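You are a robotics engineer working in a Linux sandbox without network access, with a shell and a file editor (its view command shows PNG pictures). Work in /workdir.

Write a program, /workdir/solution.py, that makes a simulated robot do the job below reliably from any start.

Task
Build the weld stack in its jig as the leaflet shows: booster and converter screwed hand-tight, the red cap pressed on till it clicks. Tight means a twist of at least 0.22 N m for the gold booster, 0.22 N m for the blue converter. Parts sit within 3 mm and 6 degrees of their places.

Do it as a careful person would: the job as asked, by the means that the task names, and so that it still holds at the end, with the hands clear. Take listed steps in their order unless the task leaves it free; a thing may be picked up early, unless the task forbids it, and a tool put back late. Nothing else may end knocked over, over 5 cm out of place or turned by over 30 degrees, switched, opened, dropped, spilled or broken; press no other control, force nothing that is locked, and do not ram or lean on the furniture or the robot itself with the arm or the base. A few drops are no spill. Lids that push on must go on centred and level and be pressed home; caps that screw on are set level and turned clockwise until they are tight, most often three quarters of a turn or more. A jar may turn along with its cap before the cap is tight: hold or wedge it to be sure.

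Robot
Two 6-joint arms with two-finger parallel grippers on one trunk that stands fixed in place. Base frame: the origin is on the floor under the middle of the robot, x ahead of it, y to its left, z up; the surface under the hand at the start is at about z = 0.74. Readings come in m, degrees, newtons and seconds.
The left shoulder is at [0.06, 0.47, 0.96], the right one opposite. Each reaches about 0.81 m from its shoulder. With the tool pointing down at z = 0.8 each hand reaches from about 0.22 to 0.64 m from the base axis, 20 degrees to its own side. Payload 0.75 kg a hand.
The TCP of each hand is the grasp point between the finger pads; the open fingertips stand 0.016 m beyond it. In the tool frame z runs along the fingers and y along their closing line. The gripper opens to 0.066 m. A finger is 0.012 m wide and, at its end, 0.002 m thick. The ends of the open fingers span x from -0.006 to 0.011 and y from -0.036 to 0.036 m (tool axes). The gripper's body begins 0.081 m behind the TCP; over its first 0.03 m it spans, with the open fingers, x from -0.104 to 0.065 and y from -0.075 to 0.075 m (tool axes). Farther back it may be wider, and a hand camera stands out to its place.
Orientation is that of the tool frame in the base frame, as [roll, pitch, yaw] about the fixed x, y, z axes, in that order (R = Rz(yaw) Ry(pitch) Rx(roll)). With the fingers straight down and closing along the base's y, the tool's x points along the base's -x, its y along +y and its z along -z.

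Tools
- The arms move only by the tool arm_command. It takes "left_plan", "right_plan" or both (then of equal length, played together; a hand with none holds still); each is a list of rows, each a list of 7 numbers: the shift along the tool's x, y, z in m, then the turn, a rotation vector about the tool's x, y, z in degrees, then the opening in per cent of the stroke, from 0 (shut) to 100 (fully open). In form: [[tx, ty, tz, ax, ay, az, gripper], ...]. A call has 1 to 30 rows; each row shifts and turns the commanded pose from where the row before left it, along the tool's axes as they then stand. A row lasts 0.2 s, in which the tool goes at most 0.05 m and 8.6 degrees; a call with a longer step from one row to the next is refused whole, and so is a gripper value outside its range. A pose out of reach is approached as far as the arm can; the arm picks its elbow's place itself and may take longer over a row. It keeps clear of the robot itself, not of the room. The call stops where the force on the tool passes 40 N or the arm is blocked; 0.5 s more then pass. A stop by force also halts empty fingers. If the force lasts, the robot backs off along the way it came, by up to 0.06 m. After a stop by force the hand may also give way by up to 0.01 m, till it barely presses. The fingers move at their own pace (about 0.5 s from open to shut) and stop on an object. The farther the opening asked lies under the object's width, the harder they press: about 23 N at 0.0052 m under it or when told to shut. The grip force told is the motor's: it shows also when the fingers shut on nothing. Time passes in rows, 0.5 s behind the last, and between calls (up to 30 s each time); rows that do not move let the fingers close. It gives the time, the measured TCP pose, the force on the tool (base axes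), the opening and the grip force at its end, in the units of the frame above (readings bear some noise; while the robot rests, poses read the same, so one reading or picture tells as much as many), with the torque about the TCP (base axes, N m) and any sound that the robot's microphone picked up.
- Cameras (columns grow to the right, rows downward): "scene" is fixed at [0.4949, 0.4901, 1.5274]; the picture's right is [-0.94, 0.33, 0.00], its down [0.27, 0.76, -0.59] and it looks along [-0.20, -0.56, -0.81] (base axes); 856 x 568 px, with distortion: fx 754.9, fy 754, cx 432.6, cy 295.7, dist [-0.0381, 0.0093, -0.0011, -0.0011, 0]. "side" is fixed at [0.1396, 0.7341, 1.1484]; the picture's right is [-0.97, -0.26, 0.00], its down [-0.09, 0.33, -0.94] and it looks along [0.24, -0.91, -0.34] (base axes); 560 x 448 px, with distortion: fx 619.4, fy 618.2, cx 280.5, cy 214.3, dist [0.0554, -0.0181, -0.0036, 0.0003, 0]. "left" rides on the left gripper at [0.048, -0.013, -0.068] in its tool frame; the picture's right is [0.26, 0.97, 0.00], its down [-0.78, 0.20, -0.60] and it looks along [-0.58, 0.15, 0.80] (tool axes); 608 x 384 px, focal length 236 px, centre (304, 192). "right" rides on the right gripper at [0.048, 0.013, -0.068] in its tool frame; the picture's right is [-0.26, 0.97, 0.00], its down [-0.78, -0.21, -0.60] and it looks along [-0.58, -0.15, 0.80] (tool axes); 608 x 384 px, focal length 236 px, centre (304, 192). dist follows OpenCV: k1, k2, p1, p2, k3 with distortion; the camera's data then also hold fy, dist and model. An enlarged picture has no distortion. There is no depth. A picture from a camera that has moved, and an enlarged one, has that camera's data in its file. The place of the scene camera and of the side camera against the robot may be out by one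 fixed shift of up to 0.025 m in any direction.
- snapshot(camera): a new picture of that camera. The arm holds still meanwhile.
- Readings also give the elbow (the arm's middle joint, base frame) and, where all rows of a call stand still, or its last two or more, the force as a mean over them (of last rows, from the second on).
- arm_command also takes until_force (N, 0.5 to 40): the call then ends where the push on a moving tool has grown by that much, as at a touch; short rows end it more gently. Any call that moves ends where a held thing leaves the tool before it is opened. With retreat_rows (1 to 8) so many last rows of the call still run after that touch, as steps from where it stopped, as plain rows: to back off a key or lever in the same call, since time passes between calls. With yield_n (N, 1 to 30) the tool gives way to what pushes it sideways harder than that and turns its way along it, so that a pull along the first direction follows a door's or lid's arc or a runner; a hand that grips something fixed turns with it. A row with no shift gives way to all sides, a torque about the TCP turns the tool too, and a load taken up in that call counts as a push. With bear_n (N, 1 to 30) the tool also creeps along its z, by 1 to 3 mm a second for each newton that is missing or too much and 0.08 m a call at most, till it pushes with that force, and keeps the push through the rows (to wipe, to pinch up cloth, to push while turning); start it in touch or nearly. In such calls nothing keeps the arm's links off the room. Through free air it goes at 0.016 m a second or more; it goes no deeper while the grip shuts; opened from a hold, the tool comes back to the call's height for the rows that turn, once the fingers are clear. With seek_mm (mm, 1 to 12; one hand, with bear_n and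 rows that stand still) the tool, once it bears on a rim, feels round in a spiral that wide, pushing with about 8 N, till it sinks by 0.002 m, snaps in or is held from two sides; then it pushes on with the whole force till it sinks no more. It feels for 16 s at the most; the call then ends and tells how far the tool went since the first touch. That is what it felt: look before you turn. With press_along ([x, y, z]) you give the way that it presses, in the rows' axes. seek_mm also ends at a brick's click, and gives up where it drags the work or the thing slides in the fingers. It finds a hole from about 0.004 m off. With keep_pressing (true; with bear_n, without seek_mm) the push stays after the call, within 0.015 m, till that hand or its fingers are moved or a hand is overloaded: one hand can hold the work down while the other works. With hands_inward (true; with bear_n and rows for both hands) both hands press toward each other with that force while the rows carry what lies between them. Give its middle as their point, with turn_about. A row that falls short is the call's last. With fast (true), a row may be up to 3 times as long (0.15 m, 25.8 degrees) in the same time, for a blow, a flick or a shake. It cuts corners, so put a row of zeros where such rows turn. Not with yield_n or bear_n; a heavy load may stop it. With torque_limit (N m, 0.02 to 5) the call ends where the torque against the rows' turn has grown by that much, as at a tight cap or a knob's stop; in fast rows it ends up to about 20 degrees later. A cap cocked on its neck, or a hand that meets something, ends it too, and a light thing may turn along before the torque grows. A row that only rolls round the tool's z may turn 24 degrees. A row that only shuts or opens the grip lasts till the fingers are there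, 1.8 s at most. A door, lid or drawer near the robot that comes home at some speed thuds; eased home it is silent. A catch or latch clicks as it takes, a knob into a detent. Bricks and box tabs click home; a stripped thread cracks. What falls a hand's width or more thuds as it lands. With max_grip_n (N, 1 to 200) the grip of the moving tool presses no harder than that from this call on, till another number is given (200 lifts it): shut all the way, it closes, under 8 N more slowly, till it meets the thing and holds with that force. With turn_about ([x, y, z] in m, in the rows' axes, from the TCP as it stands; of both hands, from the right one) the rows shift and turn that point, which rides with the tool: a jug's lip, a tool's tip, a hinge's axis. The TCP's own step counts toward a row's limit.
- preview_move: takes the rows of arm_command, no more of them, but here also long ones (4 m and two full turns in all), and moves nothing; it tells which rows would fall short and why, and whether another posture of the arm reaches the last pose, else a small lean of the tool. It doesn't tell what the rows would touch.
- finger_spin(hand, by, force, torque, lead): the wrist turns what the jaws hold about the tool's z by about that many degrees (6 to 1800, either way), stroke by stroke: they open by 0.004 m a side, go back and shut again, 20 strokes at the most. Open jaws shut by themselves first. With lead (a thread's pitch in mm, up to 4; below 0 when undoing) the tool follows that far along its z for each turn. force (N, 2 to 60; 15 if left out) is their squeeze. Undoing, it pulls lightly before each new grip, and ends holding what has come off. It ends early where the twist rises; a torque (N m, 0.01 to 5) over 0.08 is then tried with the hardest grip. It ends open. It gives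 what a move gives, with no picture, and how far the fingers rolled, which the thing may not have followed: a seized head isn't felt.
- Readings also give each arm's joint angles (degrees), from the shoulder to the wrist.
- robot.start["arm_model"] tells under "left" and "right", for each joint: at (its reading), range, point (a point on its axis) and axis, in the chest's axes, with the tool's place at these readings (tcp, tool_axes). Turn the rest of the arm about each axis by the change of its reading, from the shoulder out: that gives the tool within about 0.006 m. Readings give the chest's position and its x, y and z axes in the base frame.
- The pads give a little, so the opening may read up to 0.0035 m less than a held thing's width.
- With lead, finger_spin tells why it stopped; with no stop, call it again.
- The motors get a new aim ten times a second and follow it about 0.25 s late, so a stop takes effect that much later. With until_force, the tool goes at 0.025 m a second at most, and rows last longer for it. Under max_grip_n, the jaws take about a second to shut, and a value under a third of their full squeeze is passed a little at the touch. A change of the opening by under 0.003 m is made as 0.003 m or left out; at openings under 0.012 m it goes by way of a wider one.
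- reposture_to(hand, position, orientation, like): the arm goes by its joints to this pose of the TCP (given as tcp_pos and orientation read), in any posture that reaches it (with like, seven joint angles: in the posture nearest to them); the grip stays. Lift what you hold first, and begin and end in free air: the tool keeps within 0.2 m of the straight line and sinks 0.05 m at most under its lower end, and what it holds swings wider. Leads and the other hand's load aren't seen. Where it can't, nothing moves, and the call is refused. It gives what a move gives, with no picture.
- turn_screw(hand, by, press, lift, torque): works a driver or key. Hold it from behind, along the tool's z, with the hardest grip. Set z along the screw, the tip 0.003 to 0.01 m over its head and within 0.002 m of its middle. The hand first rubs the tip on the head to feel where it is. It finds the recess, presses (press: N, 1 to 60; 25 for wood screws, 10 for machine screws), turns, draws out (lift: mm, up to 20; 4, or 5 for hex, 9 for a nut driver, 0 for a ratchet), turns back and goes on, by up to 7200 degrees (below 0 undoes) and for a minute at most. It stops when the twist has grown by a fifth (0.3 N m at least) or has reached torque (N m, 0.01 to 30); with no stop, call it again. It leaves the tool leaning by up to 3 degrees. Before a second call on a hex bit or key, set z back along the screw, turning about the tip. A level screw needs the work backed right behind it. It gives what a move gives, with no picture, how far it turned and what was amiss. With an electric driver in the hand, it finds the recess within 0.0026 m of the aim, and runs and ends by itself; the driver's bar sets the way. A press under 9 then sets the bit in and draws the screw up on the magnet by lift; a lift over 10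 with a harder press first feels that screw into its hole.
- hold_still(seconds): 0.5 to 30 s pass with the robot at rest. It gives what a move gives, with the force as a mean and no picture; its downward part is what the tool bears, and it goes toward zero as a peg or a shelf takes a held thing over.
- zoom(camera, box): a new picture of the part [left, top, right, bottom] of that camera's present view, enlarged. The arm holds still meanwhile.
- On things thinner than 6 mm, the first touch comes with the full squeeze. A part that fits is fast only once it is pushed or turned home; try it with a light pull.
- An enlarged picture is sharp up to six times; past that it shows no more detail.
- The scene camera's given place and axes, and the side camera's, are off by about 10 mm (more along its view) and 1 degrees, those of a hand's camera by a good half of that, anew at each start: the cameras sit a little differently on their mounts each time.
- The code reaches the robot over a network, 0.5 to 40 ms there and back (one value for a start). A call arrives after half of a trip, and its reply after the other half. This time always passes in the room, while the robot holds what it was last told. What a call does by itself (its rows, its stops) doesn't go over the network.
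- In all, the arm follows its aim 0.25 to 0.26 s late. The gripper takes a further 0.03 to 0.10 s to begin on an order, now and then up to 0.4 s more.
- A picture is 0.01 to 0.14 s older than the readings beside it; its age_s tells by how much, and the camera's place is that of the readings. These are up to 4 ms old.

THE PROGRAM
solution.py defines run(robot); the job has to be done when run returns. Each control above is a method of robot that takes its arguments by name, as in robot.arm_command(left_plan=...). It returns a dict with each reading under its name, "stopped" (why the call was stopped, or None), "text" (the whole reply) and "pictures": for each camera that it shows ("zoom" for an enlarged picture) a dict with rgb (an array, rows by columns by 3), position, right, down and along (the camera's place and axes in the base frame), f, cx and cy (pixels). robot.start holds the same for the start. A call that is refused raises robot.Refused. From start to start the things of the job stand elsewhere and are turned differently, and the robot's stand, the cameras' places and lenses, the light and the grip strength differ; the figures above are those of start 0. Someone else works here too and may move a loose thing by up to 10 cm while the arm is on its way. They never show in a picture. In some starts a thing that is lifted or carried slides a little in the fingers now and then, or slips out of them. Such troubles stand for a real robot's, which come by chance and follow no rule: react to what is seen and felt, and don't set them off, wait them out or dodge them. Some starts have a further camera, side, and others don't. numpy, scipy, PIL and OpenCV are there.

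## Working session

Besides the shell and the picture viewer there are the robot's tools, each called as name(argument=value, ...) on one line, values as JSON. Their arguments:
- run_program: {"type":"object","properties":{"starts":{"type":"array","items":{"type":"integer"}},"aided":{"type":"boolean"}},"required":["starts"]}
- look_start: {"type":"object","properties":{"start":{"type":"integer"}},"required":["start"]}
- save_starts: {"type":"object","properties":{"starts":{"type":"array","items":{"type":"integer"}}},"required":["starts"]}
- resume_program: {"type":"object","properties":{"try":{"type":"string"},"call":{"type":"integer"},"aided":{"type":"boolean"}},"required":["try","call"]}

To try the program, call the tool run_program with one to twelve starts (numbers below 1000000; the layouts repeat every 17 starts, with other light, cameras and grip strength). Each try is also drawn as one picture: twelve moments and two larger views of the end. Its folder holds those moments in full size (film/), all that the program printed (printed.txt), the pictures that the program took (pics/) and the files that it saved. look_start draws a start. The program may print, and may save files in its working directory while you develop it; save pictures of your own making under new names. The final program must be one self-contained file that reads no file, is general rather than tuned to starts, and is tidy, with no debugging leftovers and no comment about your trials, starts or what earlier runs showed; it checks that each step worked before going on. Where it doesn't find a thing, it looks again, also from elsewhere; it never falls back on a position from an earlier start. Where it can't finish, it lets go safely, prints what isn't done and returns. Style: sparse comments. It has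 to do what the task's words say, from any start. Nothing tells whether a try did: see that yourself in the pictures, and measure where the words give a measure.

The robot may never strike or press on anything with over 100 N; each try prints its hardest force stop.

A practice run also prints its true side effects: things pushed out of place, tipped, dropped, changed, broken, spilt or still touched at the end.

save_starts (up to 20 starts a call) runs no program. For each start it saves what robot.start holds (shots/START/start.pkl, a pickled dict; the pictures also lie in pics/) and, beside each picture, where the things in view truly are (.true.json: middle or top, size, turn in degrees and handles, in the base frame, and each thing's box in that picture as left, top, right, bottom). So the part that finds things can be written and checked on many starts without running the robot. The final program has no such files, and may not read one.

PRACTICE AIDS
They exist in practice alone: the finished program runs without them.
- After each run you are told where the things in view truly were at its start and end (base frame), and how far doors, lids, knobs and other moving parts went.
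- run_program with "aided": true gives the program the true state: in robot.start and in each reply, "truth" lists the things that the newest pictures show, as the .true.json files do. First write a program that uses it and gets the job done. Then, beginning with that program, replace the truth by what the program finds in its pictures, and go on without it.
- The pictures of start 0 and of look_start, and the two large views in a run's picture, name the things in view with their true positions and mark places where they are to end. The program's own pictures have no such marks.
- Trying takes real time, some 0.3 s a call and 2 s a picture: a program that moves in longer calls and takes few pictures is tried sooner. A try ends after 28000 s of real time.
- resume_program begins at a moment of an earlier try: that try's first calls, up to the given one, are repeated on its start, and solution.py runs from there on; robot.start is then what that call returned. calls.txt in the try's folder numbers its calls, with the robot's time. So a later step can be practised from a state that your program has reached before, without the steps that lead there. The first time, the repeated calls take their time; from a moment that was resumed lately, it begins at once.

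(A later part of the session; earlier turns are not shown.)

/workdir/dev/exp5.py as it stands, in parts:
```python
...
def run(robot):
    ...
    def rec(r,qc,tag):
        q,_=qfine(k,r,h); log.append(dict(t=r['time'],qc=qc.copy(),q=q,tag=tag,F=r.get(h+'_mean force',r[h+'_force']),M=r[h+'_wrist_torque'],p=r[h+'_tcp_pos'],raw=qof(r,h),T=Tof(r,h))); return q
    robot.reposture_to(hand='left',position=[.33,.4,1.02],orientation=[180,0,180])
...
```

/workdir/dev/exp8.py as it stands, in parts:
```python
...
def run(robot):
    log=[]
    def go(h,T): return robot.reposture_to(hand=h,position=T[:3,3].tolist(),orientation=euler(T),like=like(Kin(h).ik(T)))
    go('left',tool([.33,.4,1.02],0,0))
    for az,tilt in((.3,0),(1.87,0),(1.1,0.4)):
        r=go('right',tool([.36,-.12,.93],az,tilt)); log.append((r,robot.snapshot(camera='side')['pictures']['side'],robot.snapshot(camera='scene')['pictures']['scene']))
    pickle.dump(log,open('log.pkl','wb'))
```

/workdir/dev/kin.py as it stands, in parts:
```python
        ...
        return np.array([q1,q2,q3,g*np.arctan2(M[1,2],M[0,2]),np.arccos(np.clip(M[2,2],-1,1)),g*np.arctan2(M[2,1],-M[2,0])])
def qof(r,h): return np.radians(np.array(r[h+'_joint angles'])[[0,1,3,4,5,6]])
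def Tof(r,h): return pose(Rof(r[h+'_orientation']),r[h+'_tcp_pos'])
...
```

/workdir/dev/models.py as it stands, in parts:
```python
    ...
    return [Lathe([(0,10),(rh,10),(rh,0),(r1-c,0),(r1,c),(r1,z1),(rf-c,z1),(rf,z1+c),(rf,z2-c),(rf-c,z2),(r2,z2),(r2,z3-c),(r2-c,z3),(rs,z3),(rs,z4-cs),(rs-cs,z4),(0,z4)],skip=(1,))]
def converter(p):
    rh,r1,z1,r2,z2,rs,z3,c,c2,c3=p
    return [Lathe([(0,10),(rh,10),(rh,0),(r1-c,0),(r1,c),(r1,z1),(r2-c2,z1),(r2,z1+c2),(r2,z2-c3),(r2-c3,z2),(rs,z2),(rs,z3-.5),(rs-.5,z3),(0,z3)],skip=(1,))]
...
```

View /tmp/mont.png

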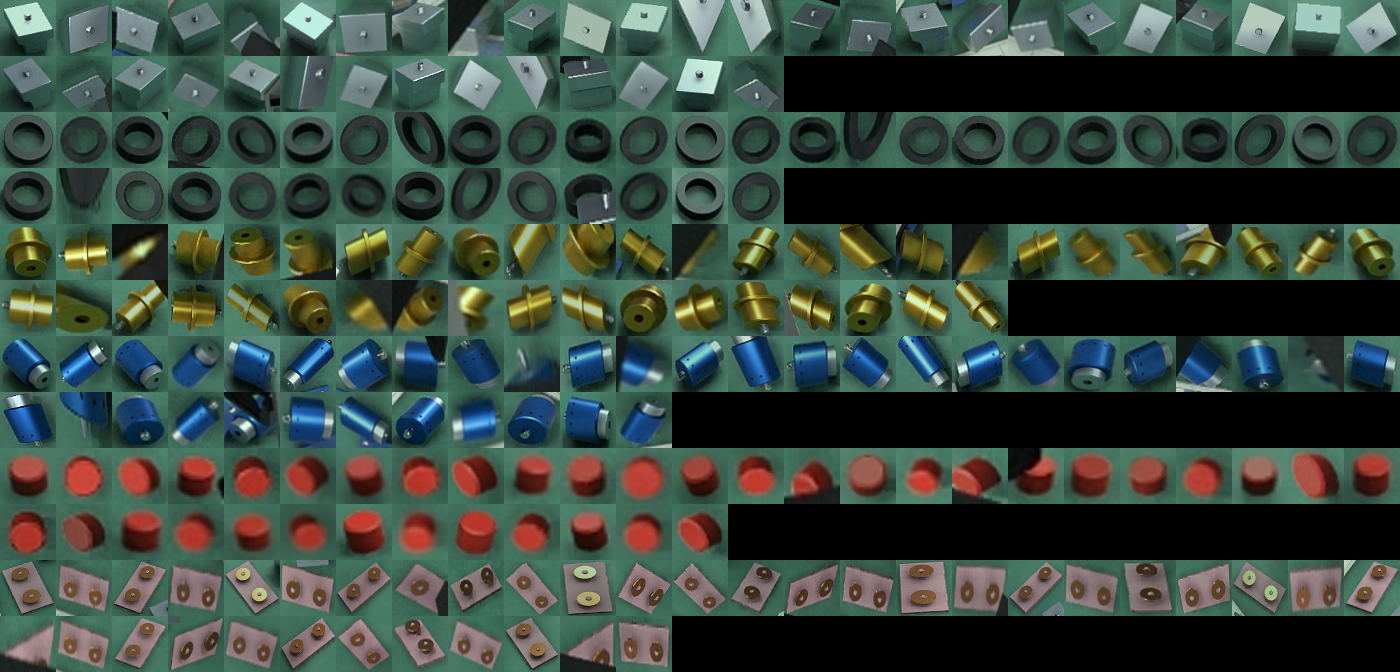

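```bash
mkdir -p /workdir/src; cd /workdir/src; cat > a_geometry.py <<'E'
"""Builds the weld stack in its jig: horn, washer, booster, ring, washer, converter, cap.

The arms are calibrated against the jig, which also fixes the frame used throughout.
Things are found by colour and measured by fitting their edges. One hand works while the
other one's camera watches from the side.
"""
import copy
import itertools

import cv2
import numpy as np
from scipy.linalg import block_diag
from scipy.optimize import least_squares
from scipy.spatial import ConvexHull
from scipy.spatial.transform import Rotation

MM = 0.001
DEG = np.pi / 180
TABLE = 0.74
UP = np.array([0.0, 0.0, 1.0])
norm = np.linalg.norm


class Trouble(Exception):
    """A step went wrong and may be tried again."""


# ---------------------------------------------------------------- poses

def rot_x(a):
    c, s = np.cos(a), np.sin(a)
    return np.array([[1, 0, 0], [0, c, -s], [0, s, c]])


def rot_y(a):
    c, s = np.cos(a), np.sin(a)
    return np.array([[c, 0, s], [0, 1, 0], [-s, 0, c]])


def rot_z(a):
    c, s = np.cos(a), np.sin(a)
    return np.array([[c, -s, 0], [s, c, 0], [0, 0, 1]])


def rot(vector):
    return cv2.Rodrigues(np.array(vector, float))[0]


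def pose(R=np.eye(3), p=(0, 0, 0)):
    T = np.eye(4)
    T[:3, :3], T[:3, 3] = R, p
    return T


def inv(T):
    return pose(T[:3, :3].T, -T[:3, :3].T @ T[:3, 3])


def expm(x):
    return pose(rot(x[3:]), x[:3])


def logm(T):
    return np.concatenate([T[:3, 3], Rotation.from_matrix(T[:3, :3]).as_rotvec()])


def moved(T, shift):
    return pose(T[:3, :3], T[:3, 3] + shift)


def apply(T, points):
    return points @ T[:3, :3].T + T[:3, 3]


def unit(v):
    return v / (norm(v, axis=-1, keepdims=True) + 1e-12)


def heading(v):
    return np.arctan2(v[1], v[0])


def angle(a, b):
    return np.arctan2(norm(np.cross(a, b)), a @ b)


def leaning(azimuth, tilt):
    """Tool axes with the fingers tilted from straight down towards azimuth, camera beneath."""
    return rot_z(azimuth) @ rot_y(np.pi - tilt)


def spread(mm, degrees, R=np.eye(3)):
    """Covariance of a pose with axes R, from its deviations along and about the outer axes."""
    sd = np.concatenate([np.broadcast_to(mm, 3) * MM, np.broadcast_to(degrees, 3) * DEG])
    turn = block_diag(R, R)
    return turn.T @ np.diag(sd ** 2) @ turn


# ---------------------------------------------------------------- shapes

class Profile:
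    """A solid given by a closed outline in mm that runs from the bottom outwards and up."""

    def __init__(self, outline, at=(0, 0), faint=()):
        self.outline = np.array(outline, float) * MM
        self.at = np.array([*at, 0]) * MM
        self.faint = faint
        self.sides = list(zip(self.outline, np.roll(self.outline, -1, 0)))
        half = np.broadcast_to(self.outline[:, :-1].max(0), 2)
        self.box = np.array([[*-half, self.outline[:, -1].min()], [*half, self.outline[:, -1].max()]])

    def blocks(self, start, way, length):
        start = start - self.at
        ends = (self.box[:, None] - start) / np.where(abs(way) < 1e-9, 1e-9, way)
        near = np.maximum(ends.min(0).max(1), 1.2 * MM)
        far = np.minimum(ends.max(0).min(1), length)
        hit = far > near
        steps = near[hit, None] + (far - near)[hit, None] * np.linspace(0.02, 0.99, 28) ** 1.4
        points = start[hit, None] + way[hit, None] * steps[..., None]
        inside = np.zeros(steps.shape, bool)
        z = points[..., 2]
        for a, b in self.sides:
            if a[-1] != b[-1]:
                section = a + ((z - a[-1]) / (b[-1] - a[-1]))[..., None] * (b - a)
                inside ^= ((a[-1] > z) != (b[-1] > z)) & self.within(points, section)
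        hit[hit] = inside.any(1)
        return hit


class Lathe(Profile):
    """Outline of (radius, z)."""

    @staticmethod
    def within(points, section):
        return np.hypot(points[..., 0], points[..., 1]) < section[..., 0]

    def edges(self, eye):
        eye = eye - self.at
        turn = np.arange(48) * 2 * np.pi / 48
        ring = np.stack([np.cos(turn), np.sin(turn), 0 * turn], 1)
        along = np.linspace(0.08, 0.92, 12)[:, None]
        normals = [unit(np.array([b[1] - a[1], a[0] - b[0]])) for a, b in self.sides]
        for i, ((r, z), (r2, z2)) in enumerate(self.sides):
            if r > 0 and i not in self.faint:
                points = ring * r + UP * z
                facing = [((ring * n[0] + UP * n[1]) * (eye - points)).sum(1) > 0
                          for n in (normals[i - 1], normals[i])]
                shown = facing[0] | facing[1]
                yield points[shown] + self.at, ring[shown] @ rot_z(np.pi / 2).T
            if r == r2 and z2 - z > 3 * MM and r < norm(eye[:2]):
                for side in (1, -1):
                    out = rot_z(heading(eye) + side * np.arccos(r / norm(eye[:2])))[:, 0]
                    yield out * r + UP * (z + along * (z2 - z)) + self.at, np.tile(UP, (12, 1))


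class Block(Profile):
    """Outline of (half length, half width, z)."""

    @staticmethod
    def within(points, section):
        return (abs(points[..., :2]) < section[..., :2]).all(-1)

    def edges(self, eye):
        axes = np.eye(3)

        def shown(point, *faces):
            for i, k, side in faces:
                a, b = self.sides[i]
                if (eye - point) @ (axes[k] * side * (b[2] - a[2]) + UP * (a[k] - b[k])) > 0:
                    return True
            return False

        across, along = np.linspace(-0.88, 0.88, 16)[:, None], np.linspace(0.15, 0.85, 6)[:, None]
        for i, (a, b) in enumerate(self.sides):
            if a[0] == 0:
                continue
            for k, side in itertools.product((0, 1), (1, -1)):
                middle = axes[k] * side * a[k] + UP * a[2]
                if i not in self.faint and shown(middle, (i - 1, k, side), (i, k, side)):
                    yield middle + across * axes[1 - k] * a[1 - k], np.tile(axes[1 - k], (16, 1))
            for corner in itertools.product((1, -1), (1, -1), (1,)):
                if abs(b[2] - a[2]) > 4 * MM and shown(a * corner, (i, 0, corner[0]), (i, 1, corner[1])):
                    yield (a + along * (b - a)) * corner, np.tile(unit((b - a) * corner), (6, 1))


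class Wire:
    """Straight edges between pairs of points in mm."""

    def __init__(self, pairs):
        self.pairs = np.array(pairs, float) * MM

    def edges(self, eye):
        for a, b in self.pairs:
            yield a + np.linspace(0.06, 0.94, 24)[:, None] * (b - a), np.tile(unit(b - a), (24, 1))

    def blocks(self, start, way, length):
        return np.zeros(len(start), bool)


class Hull:
    """A convex piece of the hand, from sections (z, x from, x to, y from, y to) in mm."""

    def __init__(self, *sections):
        rings = np.array([[(x0, y0, z), (x1, y0, z), (x1, y1, z), (x0, y1, z)]
                          for z, x0, x1, y0, y1 in sections], float) * MM
        self.planes = ConvexHull(rings.reshape(-1, 3)).equations
        pairs = [(ring[k - 1], ring[k]) for ring in rings[[0, -1]] for k in range(4)]
        pairs += [pair for a, b in zip(rings, rings[1:]) for pair in zip(a, b)]
        points = [np.linspace(a, b, 2 + int(norm(b - a) / (8 * MM - 0.15 * a[2]))) for a, b in pairs]
        self.points = np.unique(np.vstack(points).round(5), axis=0)

    def blocks(self, start, way, length):
        depth = start @ self.planes[:, :3].T + self.planes[:, 3] - 0.7 * MM
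        rate = way @ self.planes[:, :3].T
        cross = -depth / np.where(abs(rate) < 1e-9, 1e-9, rate)
        near = np.where(rate < 0, cross, 0).max(1)
        far = np.where(rate >= 0, cross, np.inf).min(1)
        return np.maximum(near, 0) < np.minimum(far, length - 25 * MM)


# ---------------------------------------------------------------- the things

class Thing:
    """Its pose is in the jig-fixed base frame or, while a hand holds it, in that tool's frame."""

    def __init__(self, name, solids, bounds=(), colour=None, rests=(pose(),), turn=0):
        self.name, self.solids, self.colour, self.rests, self.turn = name, solids, colour, rests, turn
        self.bounds = np.array(bounds, float) * MM
        self.height = max((b[-1] for b in self.bounds), default=0)
        self.radius = max((np.hypot(b[0], b[1]) + b[2] for b in self.bounds), default=0)
        self.size = np.hypot(self.radius, self.height / 2)
        self.pose, self.hand = None, None

    def at(self, T):
        other = copy.copy(self)
        other.pose = T
        return other

    def middle(self, T=None):
        return apply(self.pose if T is None else T, UP * self.height / 2)

    def skin(self):
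        """Points on its bounds (half length, half width, rounding, z from, z to), in its own frame."""
        turn = np.arange(12) * np.pi / 6 + 0.01
        ring = np.stack([np.cos(turn), np.sin(turn)], 1)
        return np.array([(*xy, z) for hx, hy, r, *zs in self.bounds for z in zs
                         for xy in np.sign(ring) * (hx, hy) + ring * r])

    def distance(self, points):
        local = apply(inv(self.pose), points)[:, None]
        half, rounding, low, high = self.bounds[:, :2], *self.bounds[:, 2:].T
        off = abs(local[..., :2]) - half
        flat = norm(np.maximum(off, 0), axis=2) + np.minimum(off.max(2), 0) - rounding
        tall = np.maximum(low - local[..., 2], local[..., 2] - high)
        outside = np.hypot(np.maximum(flat, 0), np.maximum(tall, 0))
        return (outside + np.minimum(np.maximum(flat, tall), 0)).min(1)


def lying(tilt, height):
    return pose(rot_y(tilt * DEG), UP * height * MM)


def make_things():
    jig = Thing("jig", [
        Block([(0, 0, 0.7), (68, 45, 0.7), (68, 45, 8.7), (67, 44, 9.7), (0, 0, 9.7)], faint=(2, 3)),
        Block([(28.5, 13.5, 9.7), (44.05, 28.05, 9.7), (44.05, 28.05, 29.6), (28.5, 13.5, 29.6)]),
        *[Lathe([(0, 9.7), (4.75, 10.8), (4.25, 11.8), (0, 11.7)], at, faint=(2,))
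          for at in itertools.product((58, -58), (33, -33))]],
        [(68, 45, 0, 0, 12), (44, 28, 0, 10, 30)], "blue", turn=180)
    horn = Thing("horn", [
        Block([(0, 0, 0), (27.85, 12.85, 0), (27.85, 12.85, 31), (28, 21, 38.8), (28, 21, 63),
               (27, 20, 64), (0, 0, 64)], faint=(2,)),
        Lathe([(0, 64), (3.85, 64), (3.85, 75.8), (2.85, 76.8), (0, 76.8)])],
        [(28, 13, 0, 0, 35), (28, 21, 0, 35, 64), (0, 0, 4, 64, 77)], "grey", turn=180)
    booster = Thing("booster", [
        Lathe([(0, 10), (3.9, 10), (3.9, 0), (14.8, 0), (14.8, 27), (22.7, 27), (22.7, 32.7), (16.7, 32.7),
               (16.7, 62.5), (15.3, 63.9), (3.8, 63.9), (3.8, 75.6), (2.6, 76.8), (0, 76.8)], faint=(1,))],
        [(0, 0, 15, 0, 27), (0, 0, 23, 27, 33), (0, 0, 17, 33, 64), (0, 0, 4, 64, 77)], "gold",
        (lying(101.8, 28.5), pose()))
    converter = Thing("converter", [
        Lathe([(0, 10), (3.9, 10), (3.9, 0), (14.9, 0), (14.9, 13.6), (18.9, 13.6), (20.75, 15.5),
               (20.75, 62.5), (19.25, 64), (4.75, 64), (4.75, 74.2), (0, 74.2)], faint=(1,))],
        [(0, 0, 15, 0, 14), (0, 0, 21, 14, 64), (0, 0, 5, 64, 74)], "blue", (lying(90, 20.7), pose()))
    ring = Thing("ring", [Lathe([(17.5, 0), (26.8, 0), (26.8, 13.7), (17.5, 13.7)])],
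                 [(0, 0, 27, 0, 14)], "dark")
    cap = Thing("cap", [Lathe([(0, 0), (8.9, 0), (8.9, 14.4), (7.4, 15.9), (0, 15.9)])],
                [(0, 0, 9, 0, 16)], "red")
    washers = [Thing(f"{which} washer", [Lathe([(4.4, 0), (14.8, 0), (14.8, 1.8), (4.4, 1.8)])],
                     [(0, 0, 15, 0, 2)], "copper") for which in ("first", "second")]
    holder = Thing("holder", [Block([(0, 0, 0), (55, 28, 0), (55, 28, 5), (0, 0, 5)])],
                   [(55, 28, 0, 0, 5)], "pink", turn=180)
    leaflet = Thing("leaflet", [], [(100, 215, 0, 0, 330)])
    return jig, horn, booster, converter, ring, cap, washers, holder, leaflet
E
cat > b_vision.py <<'E'


# ---------------------------------------------------------------- pictures

MAT = np.array([84, 125, 111], np.float32)


class View:
    """A picture, the pose of its camera with that pose's covariance, and the hands as they stood."""

    def __init__(self, picture, camera, doubt, arms):
        rgb = np.ascontiguousarray(picture["rgb"], np.uint8)
        self.f = picture["f"]
        self.centre = np.array([picture["cx"], picture["cy"]]) - 0.5
        if np.any(picture.get("dist")):
            lens, ideal = (np.array([[self.f, 0, self.centre[0]], [0, fy, self.centre[1]], [0, 0, 1]])
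                           for fy in (picture.get("fy", self.f), self.f))
            rgb = cv2.undistort(rgb, lens, np.array(picture["dist"], float), None, ideal)
        self.rgb = rgb  # dev
        self.image = cv2.GaussianBlur(rgb.astype(np.float32), (0, 0), 0.8)
        self.size = np.array(rgb.shape[1::-1])
        self.camera, self.doubt = camera, doubt
        self.tools = {arm.name: arm.tool() for arm in arms}
        self.hands = [(hull, inv(camera) @ arm.tool() @ T) for arm in arms for hull, T in arm.pieces()]
        self.masks, self.grain = None, None

    def pixel(self, local):
        return local[..., :2] / np.maximum(local[..., 2:], 1e-4) * self.f + self.centre

    def project(self, points):
        return self.pixel(apply(inv(self.camera), points))

    def on_plane(self, uv, z):
        ray = self.camera[:3, :3] @ np.append((uv - self.centre) / self.f, 1)
        return self.camera[:3, 3] + ray * (z - self.camera[2, 3]) / min(ray[2], -1e-3)

    def scale(self, point):
        """Pixels per metre there."""
        return self.f / max(apply(inv(self.camera), point)[2], 0.01)

    def place(self, thing):
        return self.tools[thing.hand] @ thing.pose if thing.hand else thing.pose

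    def shows(self, uv):
        return ((uv > 4) & (uv < self.size - 5)).all(-1)

    def lookup(self, image, uv):
        at = np.clip(np.round(uv).astype(int), 0, self.size - 1)
        return image[at[..., 1], at[..., 0]]

    def mask(self, colour):
        """Pixels of that colour, with the light evened out by the green mat."""
        if self.masks is None:
            hue, sat, val = cv2.split(cv2.cvtColor(self.image / 255, cv2.COLOR_RGB2HSV))
            green = (hue > 120) & (hue < 185) & (sat > 0.2) & (val > 0.15)
            gain = MAT / np.median(self.image[green], 0) if green.mean() > 0.03 else 1
            hue, sat, val = cv2.split(cv2.cvtColor(self.image * gain / 255, cv2.COLOR_RGB2HSV))
            mat = (hue > 135) & (hue < 182) & (sat > 0.22) & (sat < 0.55)
            self.masks = dict(
                mat=mat,
                blue=(hue > 195) & (hue < 240) & (sat > 0.45),
                gold=(hue > 35) & (hue < 70) & (sat > 0.45),
                copper=(hue > 12) & (hue < 45) & (sat > 0.35),
                red=((hue < 14) | (hue > 348)) & (sat > 0.42) & (val > 0.25),
                pink=((hue < 8) | (hue > 295)) & (sat > 0.1) & (sat < 0.45) & (val > 0.3),
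                grey=~mat & (sat < 0.3) & (hue > 100) & (hue < 300) & (val > 0.27) | (sat < 0.08) & (val > 0.4),
                dark=~mat & (sat < 0.3) & (val < 0.48),
                paper=(sat < 0.2) & (val > 0.58))
        return self.masks[colour]

    def blobs(self, colour):
        """Middles and areas of the patches of that colour."""
        mask = cv2.morphologyEx(self.mask(colour).astype(np.uint8), cv2.MORPH_OPEN, np.ones((2, 2)))
        mask = cv2.morphologyEx(mask, cv2.MORPH_CLOSE, np.ones((3, 3)))
        _, _, stats, middles = cv2.connectedComponentsWithStats(mask)
        return [(uv, area) for uv, area in zip(middles[1:], stats[1:, 4]) if area > 8]

    def agreement(self, trace, span):
        """How well the traced edges meet edges of their direction, for each shift up to span."""
        if self.grain is None:
            soft = cv2.GaussianBlur(self.image, (0, 0), 2)
            gx, gy = (cv2.Sobel(soft, cv2.CV_32F, *d) / 8 for d in ((1, 0), (0, 1)))
            xx, xy, yy = (gx * gx).sum(2), (gx * gy).sum(2), (gy * gy).sum(2)
            self.grain = np.stack([xx - yy, 2 * xy]) / (xx + yy + 9)
        a, b = np.pad(self.grain, ((0, 0), (span, span), (span, span)))
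        n = 2 * span + 1
        score = np.zeros((n, n), np.float32)
        for (u, v), (nx, ny) in zip(np.round(trace.uv).astype(int).tolist(), trace.normal.tolist()):
            score += a[v:v + n, u:u + n] * (nx * nx - ny * ny) + b[v:v + n, u:u + n] * (2 * nx * ny)
        return score / (len(trace.uv) + 10)


class Trace:
    """The visible edge points of a thing at T (in the camera's frame) and the picture's edges near them."""

    def __init__(self, view, thing, T, blockers, reach):
        self.view = view
        eye = inv(T)[:3, 3]
        edges = [edge for solid in thing.solids for edge in solid.edges(eye)]
        points, tangents = (np.vstack(column) for column in zip(*edges))
        local = apply(T, points)
        keep = (local[:, 2] > 0.01) & view.shows(view.pixel(local))
        for solid, S in [(solid, T) for solid in thing.solids] + blockers:
            back = inv(S)
            start = apply(back, local[keep])
            keep[keep] = ~solid.blocks(start, unit(back[:3, 3] - start), norm(local[keep], axis=1))
        self.share = keep.mean()
        self.points, self.uv = points[keep], view.pixel(local[keep])
        tangent = unit(view.pixel(local[keep] + tangents[keep] @ T[:3, :3].T * 1e-4) - self.uv)
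        self.normal = tangent[:, ::-1] * (1, -1)
        self.offsets = self.strength = np.zeros((len(self.uv), 1))
        if len(self.uv) and reach:
            self.find_edges(tangent, int(np.ceil(reach)) + 2)

    def find_edges(self, tangent, reach):
        steps = np.arange(-reach, reach + 1.0)
        line = self.uv[:, None] + self.normal[:, None] * steps[:, None]
        profile = np.mean([cv2.remap(self.view.image, (line + tangent[:, None] * k).astype(np.float32), None,
                                     cv2.INTER_LINEAR, borderMode=cv2.BORDER_REPLICATE)
                           for k in (-2.5, 0, 2.5)], 0)
        slope = norm(profile[:, 2:] - profile[:, :-2], axis=2) / 2
        a, b, c = slope[:, :-2], slope[:, 1:-1], slope[:, 2:]
        peaks = np.where((b >= a) & (b > c), b, 0)
        offsets = steps[2:-2] + (a - c) / np.minimum(2 * (a - 2 * b + c), -1e-6)
        best = np.argsort(-peaks, 1)[:, :4]
        self.offsets = np.take_along_axis(offsets, best, 1)
        peaks = np.take_along_axis(peaks, best, 1)
        self.strength = peaks ** 2 / (peaks ** 2 + 16)

    def linearise(self, T):
        """How far the points have moved along their normals, and the slopes by camera and by thing."""
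        local = apply(T, self.points)
        depth = np.maximum(local[:, 2:], 1e-3)
        slope = np.hstack([self.normal, -(self.normal * local[:, :2]).sum(1, keepdims=True) / depth])
        slope *= self.view.f / depth
        own = slope @ T[:3, :3]
        gone = ((self.view.pixel(local) - self.uv) * self.normal).sum(1)
        return gone, -np.hstack([slope, np.cross(local, slope)]), np.hstack([own, np.cross(self.points, own)])

    def pull(self, gone, sigma):
        off = self.offsets - gone[:, None]
        weight = self.strength * np.exp(-0.5 * np.minimum((off / sigma) ** 2, 80))
        total = weight.sum(1)
        return (weight * off).sum(1) / (total + 1e-12), total / (total + 0.15)


class Fit:
    """Shifts cameras and things, within their covariances, till model edges lie on picture edges."""

    def __init__(self, views, doubts, others=()):
        self.views, self.things, self.others = views, list(doubts), others
        self.prior = np.linalg.inv(block_diag(*[view.doubt for view in views], *doubts.values()))
        self.moves = {item: np.eye(4) for item in views + self.things}
        self.traces, self.found, self.information = {}, {}, self.prior

    def camera(self, view):
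        return view.camera @ self.moves[view]

    def pose(self, thing):
        return thing.pose @ self.moves[thing]

    def seen(self, view, thing):
        return inv(self.camera(view)) @ view.place(thing) @ self.moves.get(thing, np.eye(4))

    def trace(self, reach):
        for view, thing in itertools.product(self.views, self.things):
            blockers = [(solid, self.seen(view, other)) for other in [*self.things, *self.others]
                        if other is not thing for solid in other.solids]
            hands = view.hands if len(thing.bounds) else []
            self.traces[view, thing] = Trace(view, thing, self.seen(view, thing), blockers + hands, reach)

    def step(self, sigma, shift=None):
        items = list(self.moves)
        H = self.prior.copy()
        b = -self.prior @ np.concatenate([logm(move) for move in self.moves.values()])
        for (view, thing), trace in self.traces.items():
            gone, *slopes = trace.linearise(self.seen(view, thing))
            pull, weight = trace.pull(gone, sigma) if shift is None else (trace.normal @ shift - gone, gone * 0 + 1)
            self.found[view, thing] = weight
            J = np.hstack(slopes)
            rows = np.concatenate([6 * items.index(item) + np.arange(6) for item in (view, thing)])
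            H[np.ix_(rows, rows)] += J.T @ (J * weight[:, None]) / (2 * sigma) ** 2
            b[rows] += J.T @ (weight * pull) / (2 * sigma) ** 2
        for item, change in zip(items, np.linalg.solve(H, b).reshape(-1, 6)):
            self.moves[item] = self.moves[item] @ expm(change)
        self.information = H

    def solve(self, reach=8, finest=0.8):
        sigma = reach / 2
        while True:
            self.trace(max(2.5 * sigma, 3))
            for _ in range(5):
                self.step(sigma)
            if sigma <= finest:
                return self
            sigma = max(0.55 * sigma, finest)

    def quality(self, thing=None, view=None):
        """The share of edge points that met an edge."""
        weights = np.concatenate([w for (v, t), w in self.found.items() if thing in (t, None) and view in (v, None)])
        return weights.sum() / (len(weights) + 8)

    def covariance(self, item):
        k = 6 * list(self.moves).index(item)
        return np.linalg.inv(self.information)[k:k + 6, k:k + 6]


def locate(view, guesses, span, others=(), tries=3):
    """The best fit among guesses (thing, covariance), each tried up to span pixels away."""
    starts = []
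    for thing, doubt in guesses:
        fit = Fit([view], {thing: doubt}, others)
        fit.trace(0)
        score = view.agreement(fit.traces[view, thing], int(span))
        for _ in range(1 + tries // len(guesses)):
            v, u = np.unravel_index(score.argmax(), score.shape)
            starts.append((score[v, u], fit, np.array([u, v]) - int(span)))
            cv2.circle(score, (int(u), int(v)), 8, -9, -1)
    fits = []
    for _, fit, shift in sorted(starts, key=lambda start: -start[0])[:tries]:
        fit = copy.copy(fit)
        fit.moves, fit.traces, fit.found = dict(fit.moves), dict(fit.traces), {}
        for _ in range(3):
            fit.step(5, shift)
        fits.append(fit.solve())
    return max(fits, key=Fit.quality)
E
cat > c_arm.py <<'E'


# ---------------------------------------------------------------- one arm

UPPER_ARM, FOREARM, WRIST_TO_TCP = np.hypot(0.3, 0.05955), 0.3, 0.1997
ELBOW_BEND = np.arctan2(0.05955, 0.3)
LOWEST = np.array([-170, -95, 26, -165, -100, -168]) * DEG
HIGHEST = np.array([170, 66, 160, 165, 120, 168]) * DEG
STROKE = 66 * MM
FINGER = Hull((16, -1.7, 8.7, 0, 1.7), (-15, -12.5, 14.5, 2.9, 15.2), (-32, -17, 19, 4.5, 22),
              (-52, -22, 24, 6, 26), (-76, -13, 15, 6, 28))
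RAIL = Hull((-75, -25, 28, -75, 75), (-101, -25, 28, -75, 75))
HOUSING = Hull((-90, -108, -55, -24, 24), (-140, -108, -25, -24, 24))
CAMERA = Hull((-60, 40, 67, -13, 13), (-92, 28, 67, -13, 13))
WRIST = Hull((-101, -26, 26, -30, 30), (-225, -26, 26, -30, 30))


def fingertips(opening):
    """The finger edges that the hand's own camera sees."""
    edges = np.array([[(8.7, 0.05, 16.1), (-1.65, -0.05, 15.8)], [(-1.65, -0.05, 15.8), (-12.5, 2.9, -15)],
                      [(8.1, 1.6, 16.3), (14.5, 15.2, -15)]]) + (0, opening / MM / 2, 0)
    return Thing("fingertips", [Wire(edges * (1, side, 1)) for side in (1, -1)])


class Arm:
    """Joint angles q are as read. The calibration holds joint offsets, camera seat and base shift."""

    def __init__(self, robot, name):
        self.robot, self.name = robot, name
        self.side = 1 if name == "right" else -1
        self.shoulder = np.array([0.06, -0.47 * self.side, 0.96])
        self.calibration = np.zeros(15)
        self.aim, self.grip, self.droop = None, 100, np.zeros(6)
        self.read(robot.start)
        picture = robot.start["pictures"][name]
        self.mount = inv(self.reading) @ camera_pose(picture)
        self.lens = picture["f"], np.array([picture["cx"], picture["cy"]]), np.array(picture["rgb"].shape[1::-1])

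    def chain(self, q):
        """The tool's pose, the joints' axes and a point on each."""
        q = q * (self.side, 1, 1, self.side, 1, self.side)
        waist = rot_z(q[0])
        elbow = self.shoulder + (waist @ rot_y(q[1] + ELBOW_BEND))[:, 2] * UPPER_ARM
        forearm = waist @ rot_y(q[1] + q[2]) @ rot_z(q[3])
        wrist = elbow + forearm[:, 2] * FOREARM
        hand = forearm @ rot_y(q[4]) @ rot_z(q[5])
        axes = np.array([UP * self.side, waist[:, 1], waist[:, 1], forearm[:, 2] * self.side, forearm[:, 1],
                         hand[:, 2] * self.side])
        points = np.array([self.shoulder, self.shoulder, elbow, wrist, wrist, wrist])
        return pose(hand, wrist + hand[:, 2] * WRIST_TO_TCP), axes, points

    def jacobian(self, q):
        T, axes, points = self.chain(q)
        return np.vstack([np.cross(axes, T[:3, 3] - points).T, axes.T])

    def tool(self, q=None):
        q = self.q if q is None else q
        return moved(self.chain(q + self.calibration[:6])[0], self.calibration[12:])

    def seat(self):
        return self.mount @ expm(self.calibration[6:12])

    def camera(self, q=None):
        return self.tool(q) @ self.seat()

    def pieces(self, opening=None):
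        half = (self.opening if opening is None else opening) / 2
        fingers = [(FINGER, pose(np.diag([1, side, 1]), (0, side * half, 0))) for side in (1, -1)]
        camera = CAMERA, pose(p=(0, 13 * MM * self.side, 0))
        return fingers + [camera] + [(hull, np.eye(4)) for hull in (RAIL, HOUSING, WRIST)]

    def joints(self, T, near=None):
        """The readings at which the tool truly stands at T, or None."""
        wrist = T[:3, 3] - T[:3, 2] * WRIST_TO_TCP - self.calibration[12:] - self.shoulder
        cos = (wrist @ wrist - UPPER_ARM ** 2 - FOREARM ** 2) / (2 * UPPER_ARM * FOREARM)
        if abs(cos) > 1:
            return None
        bend, waist = np.arccos(cos), heading(wrist)
        lift = angle(UP, wrist) - np.arctan2(FOREARM * np.sin(bend), UPPER_ARM + FOREARM * cos)
        M = (rot_z(waist) @ rot_y(lift + bend)).T @ T[:3, :3]
        options = [np.array([waist * self.side, lift - ELBOW_BEND, bend + ELBOW_BEND,
                             self.side * np.arctan2(k * M[1, 2], k * M[0, 2]), k * angle(UP, M[:, 2]),
                             self.side * np.arctan2(k * M[2, 1], -k * M[2, 0])]) - self.calibration[:6]
                   for k in (1, -1)]
        if near is None:
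            options = [q for q in options if (q > LOWEST).all() and (q < HIGHEST).all()]
            return min(options, key=lambda q: abs(q[3]) + 0.3 * abs(q[5]), default=None)
        q = min(options, key=lambda q: norm(q - near))
        return q if (q > LOWEST - 4 * DEG).all() and (q < HIGHEST + 4 * DEG).all() and norm(q - near) < 2 else None

    def read(self, reply):
        def get(key):
            return np.array(reply[f"{self.name}_{key}"], float)

        self.reading = pose(Rotation.from_euler("xyz", get("orientation"), degrees=True).as_matrix(), get("tcp_pos"))
        self.opening, self.force, self.torque = float(get("opening")), get("force"), get("wrist_torque")
        q = get("joint angles")[[0, 1, 3, 4, 5, 6]] * DEG
        T = self.chain(q)[0]
        error = np.concatenate([self.reading[:3, 3] - T[:3, 3], logm(self.reading @ inv(T))[3:]])
        weight = np.repeat([10.0, 1.0], 3)
        J = self.jacobian(q) * weight[:, None]
        self.q = q + np.linalg.solve(J.T @ J + np.eye(6), J.T @ (error * weight))
        return reply

    def slack(self, q):
        """The command's lead over a resting joint: its middle from gravity, its half width from friction."""
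        T, _, points = self.chain(q)
        elbow, hand = (norm((p - self.shoulder)[:2]) for p in (points[2], points[3] + T[:3, 2] * 0.03))
        lever = 0.4 * elbow + 0.6 * hand
        sag = np.array([0, -3.8 * lever, -1.25 * (hand - elbow), 0, 0, 0])
        return sag * DEG + self.droop, np.array([0.14, 0.65 + 1.35 * lever, 0.42, 0.22, 0.26, 0.2]) * DEG

    def lead(self, q, start=None, state=None):
        """The command that takes each joint through its dead band to q, and where in the band it ends."""
        sag, band = self.slack(q)
        if start is None:
            start, state = self.q, self.state()
        way = np.clip((q - start) / (0.1 * DEG), -1, 1)
        state = state + abs(way) * (np.sign(way) - state)
        return q + sag + band * state, state

    def state(self):
        if self.aim is None:
            return np.zeros(6)
        sag, band = self.slack(self.q)
        return np.clip((self.aim_joints() - self.q - sag) / band, -1, 1)

    def aim_joints(self):
        q = self.q
        for _ in range(4):
            T = self.chain(q)[0]
            error = np.concatenate([self.aim[:3, 3] - T[:3, 3], logm(self.aim @ inv(T))[3:]])
            J = self.jacobian(q)
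            q = q + np.linalg.solve(J.T @ J + 1e-5 * np.eye(6), J.T @ error)
        return q

    def command(self, q):
        """Sets the command anew, moving by the joints."""
        T = self.chain(q)[0]
        self.aim = None
        try:
            reply = self.read(self.robot.reposture_to(
                hand=self.name, position=T[:3, 3].tolist(), like=np.insert(q / DEG, 2, 0).tolist(),
                orientation=Rotation.from_matrix(T[:3, :3]).as_euler("xyz", degrees=True).tolist()))
        except self.robot.Refused as refusal:
            raise Trouble(f"the {self.name} arm can't move there: {refusal}")
        if reply["stopped"]:
            raise Trouble(f"the {self.name} arm was stopped: {reply['stopped']}")
        self.aim = T

    def jump(self, q):
        start, (command, state) = self.q, self.lead(q)
        self.command(command)
        far = abs(q - start) > 3 * DEG
        self.droop -= np.where(far, self.q - q, 0) * (0, 0.7, 0.3, 0, 0.2, 0)

    def play(self, aims, **options):
        """Runs the command through these poses, a row each. Returns the last reply."""
        if self.aim is None:
            self.command(self.lead(self.q)[0])
        rows = []
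        for aim in aims:
            step = logm(inv(self.aim) @ aim)
            for left in range(1 + int(max(norm(step[:3]) / 0.04, norm(step[3:]) / (8 * DEG))), 0, -1):
                step = logm(inv(self.aim) @ aim) / left
                row = np.concatenate([step[:3].round(4), (step[3:] / DEG).round(2)])
                self.aim = self.aim @ expm(np.concatenate([row[:3], row[3:] * DEG]))
                rows.append([*row.tolist(), float(self.grip)])
        for k in range(0, len(rows), 30):
            reply = self.read(self.robot.arm_command(**{f"{self.name}_plan": rows[k:k + 30]}, **options))
            if reply["stopped"]:
                note("stopped", reply["stopped"])  # dev
                self.aim = None
                break
        return reply

    def follow(self, poses, **options):
        """Takes the tool through these true poses, making up for sag and friction."""
        aims, q, state = [], self.q, self.state()
        for T in poses:
            start, q = q, self.joints(T, q)
            if q is None:
                raise Trouble(f"out of the {self.name} arm's reach")
            command, state = self.lead(q, start, state)
            aims.append(self.chain(command)[0])
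        return self.play(aims, **options)

    def shift(self, by, step=8 * MM):
        start, count = self.tool(), 1 + int(norm(by) / step)
        self.follow([moved(start, by * (k + 1) / count) for k in range(count)])

    def nudge(self, by):
        """Shifts the command without turning it, which is the arm's finest kind of move."""
        if self.aim is None:
            self.command(self.lead(self.q)[0])
        by = self.jacobian(self.q)[:3] @ np.linalg.lstsq(
            self.jacobian(self.q + self.calibration[:6]), np.append(by, (0, 0, 0)), rcond=1e-3)[0]
        return self.play([moved(self.aim, by)])

    def relax(self):
        """Puts the command in the middle of the dead bands, where the arm doesn't creep."""
        self.play([self.chain(self.q + self.slack(self.q)[0])[0]])

    def set_opening(self, width):
        self.grip = np.clip(width / STROKE * 100, 0, 100)
        if self.aim is None:
            self.command(self.lead(self.q)[0])
        for _ in range(4):
            before = self.opening
            self.play([self.aim] * 2)
            if abs(self.opening - width) < 1.5 * MM or (abs(self.opening - before) < 0.3 * MM and _):
                break


def camera_pose(picture):
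    axes = np.array([picture["right"], picture["down"], picture["along"]]).T
    return pose(Rotation.from_matrix(axes).as_matrix(), picture["position"])
E
```

```text
(no output)
```

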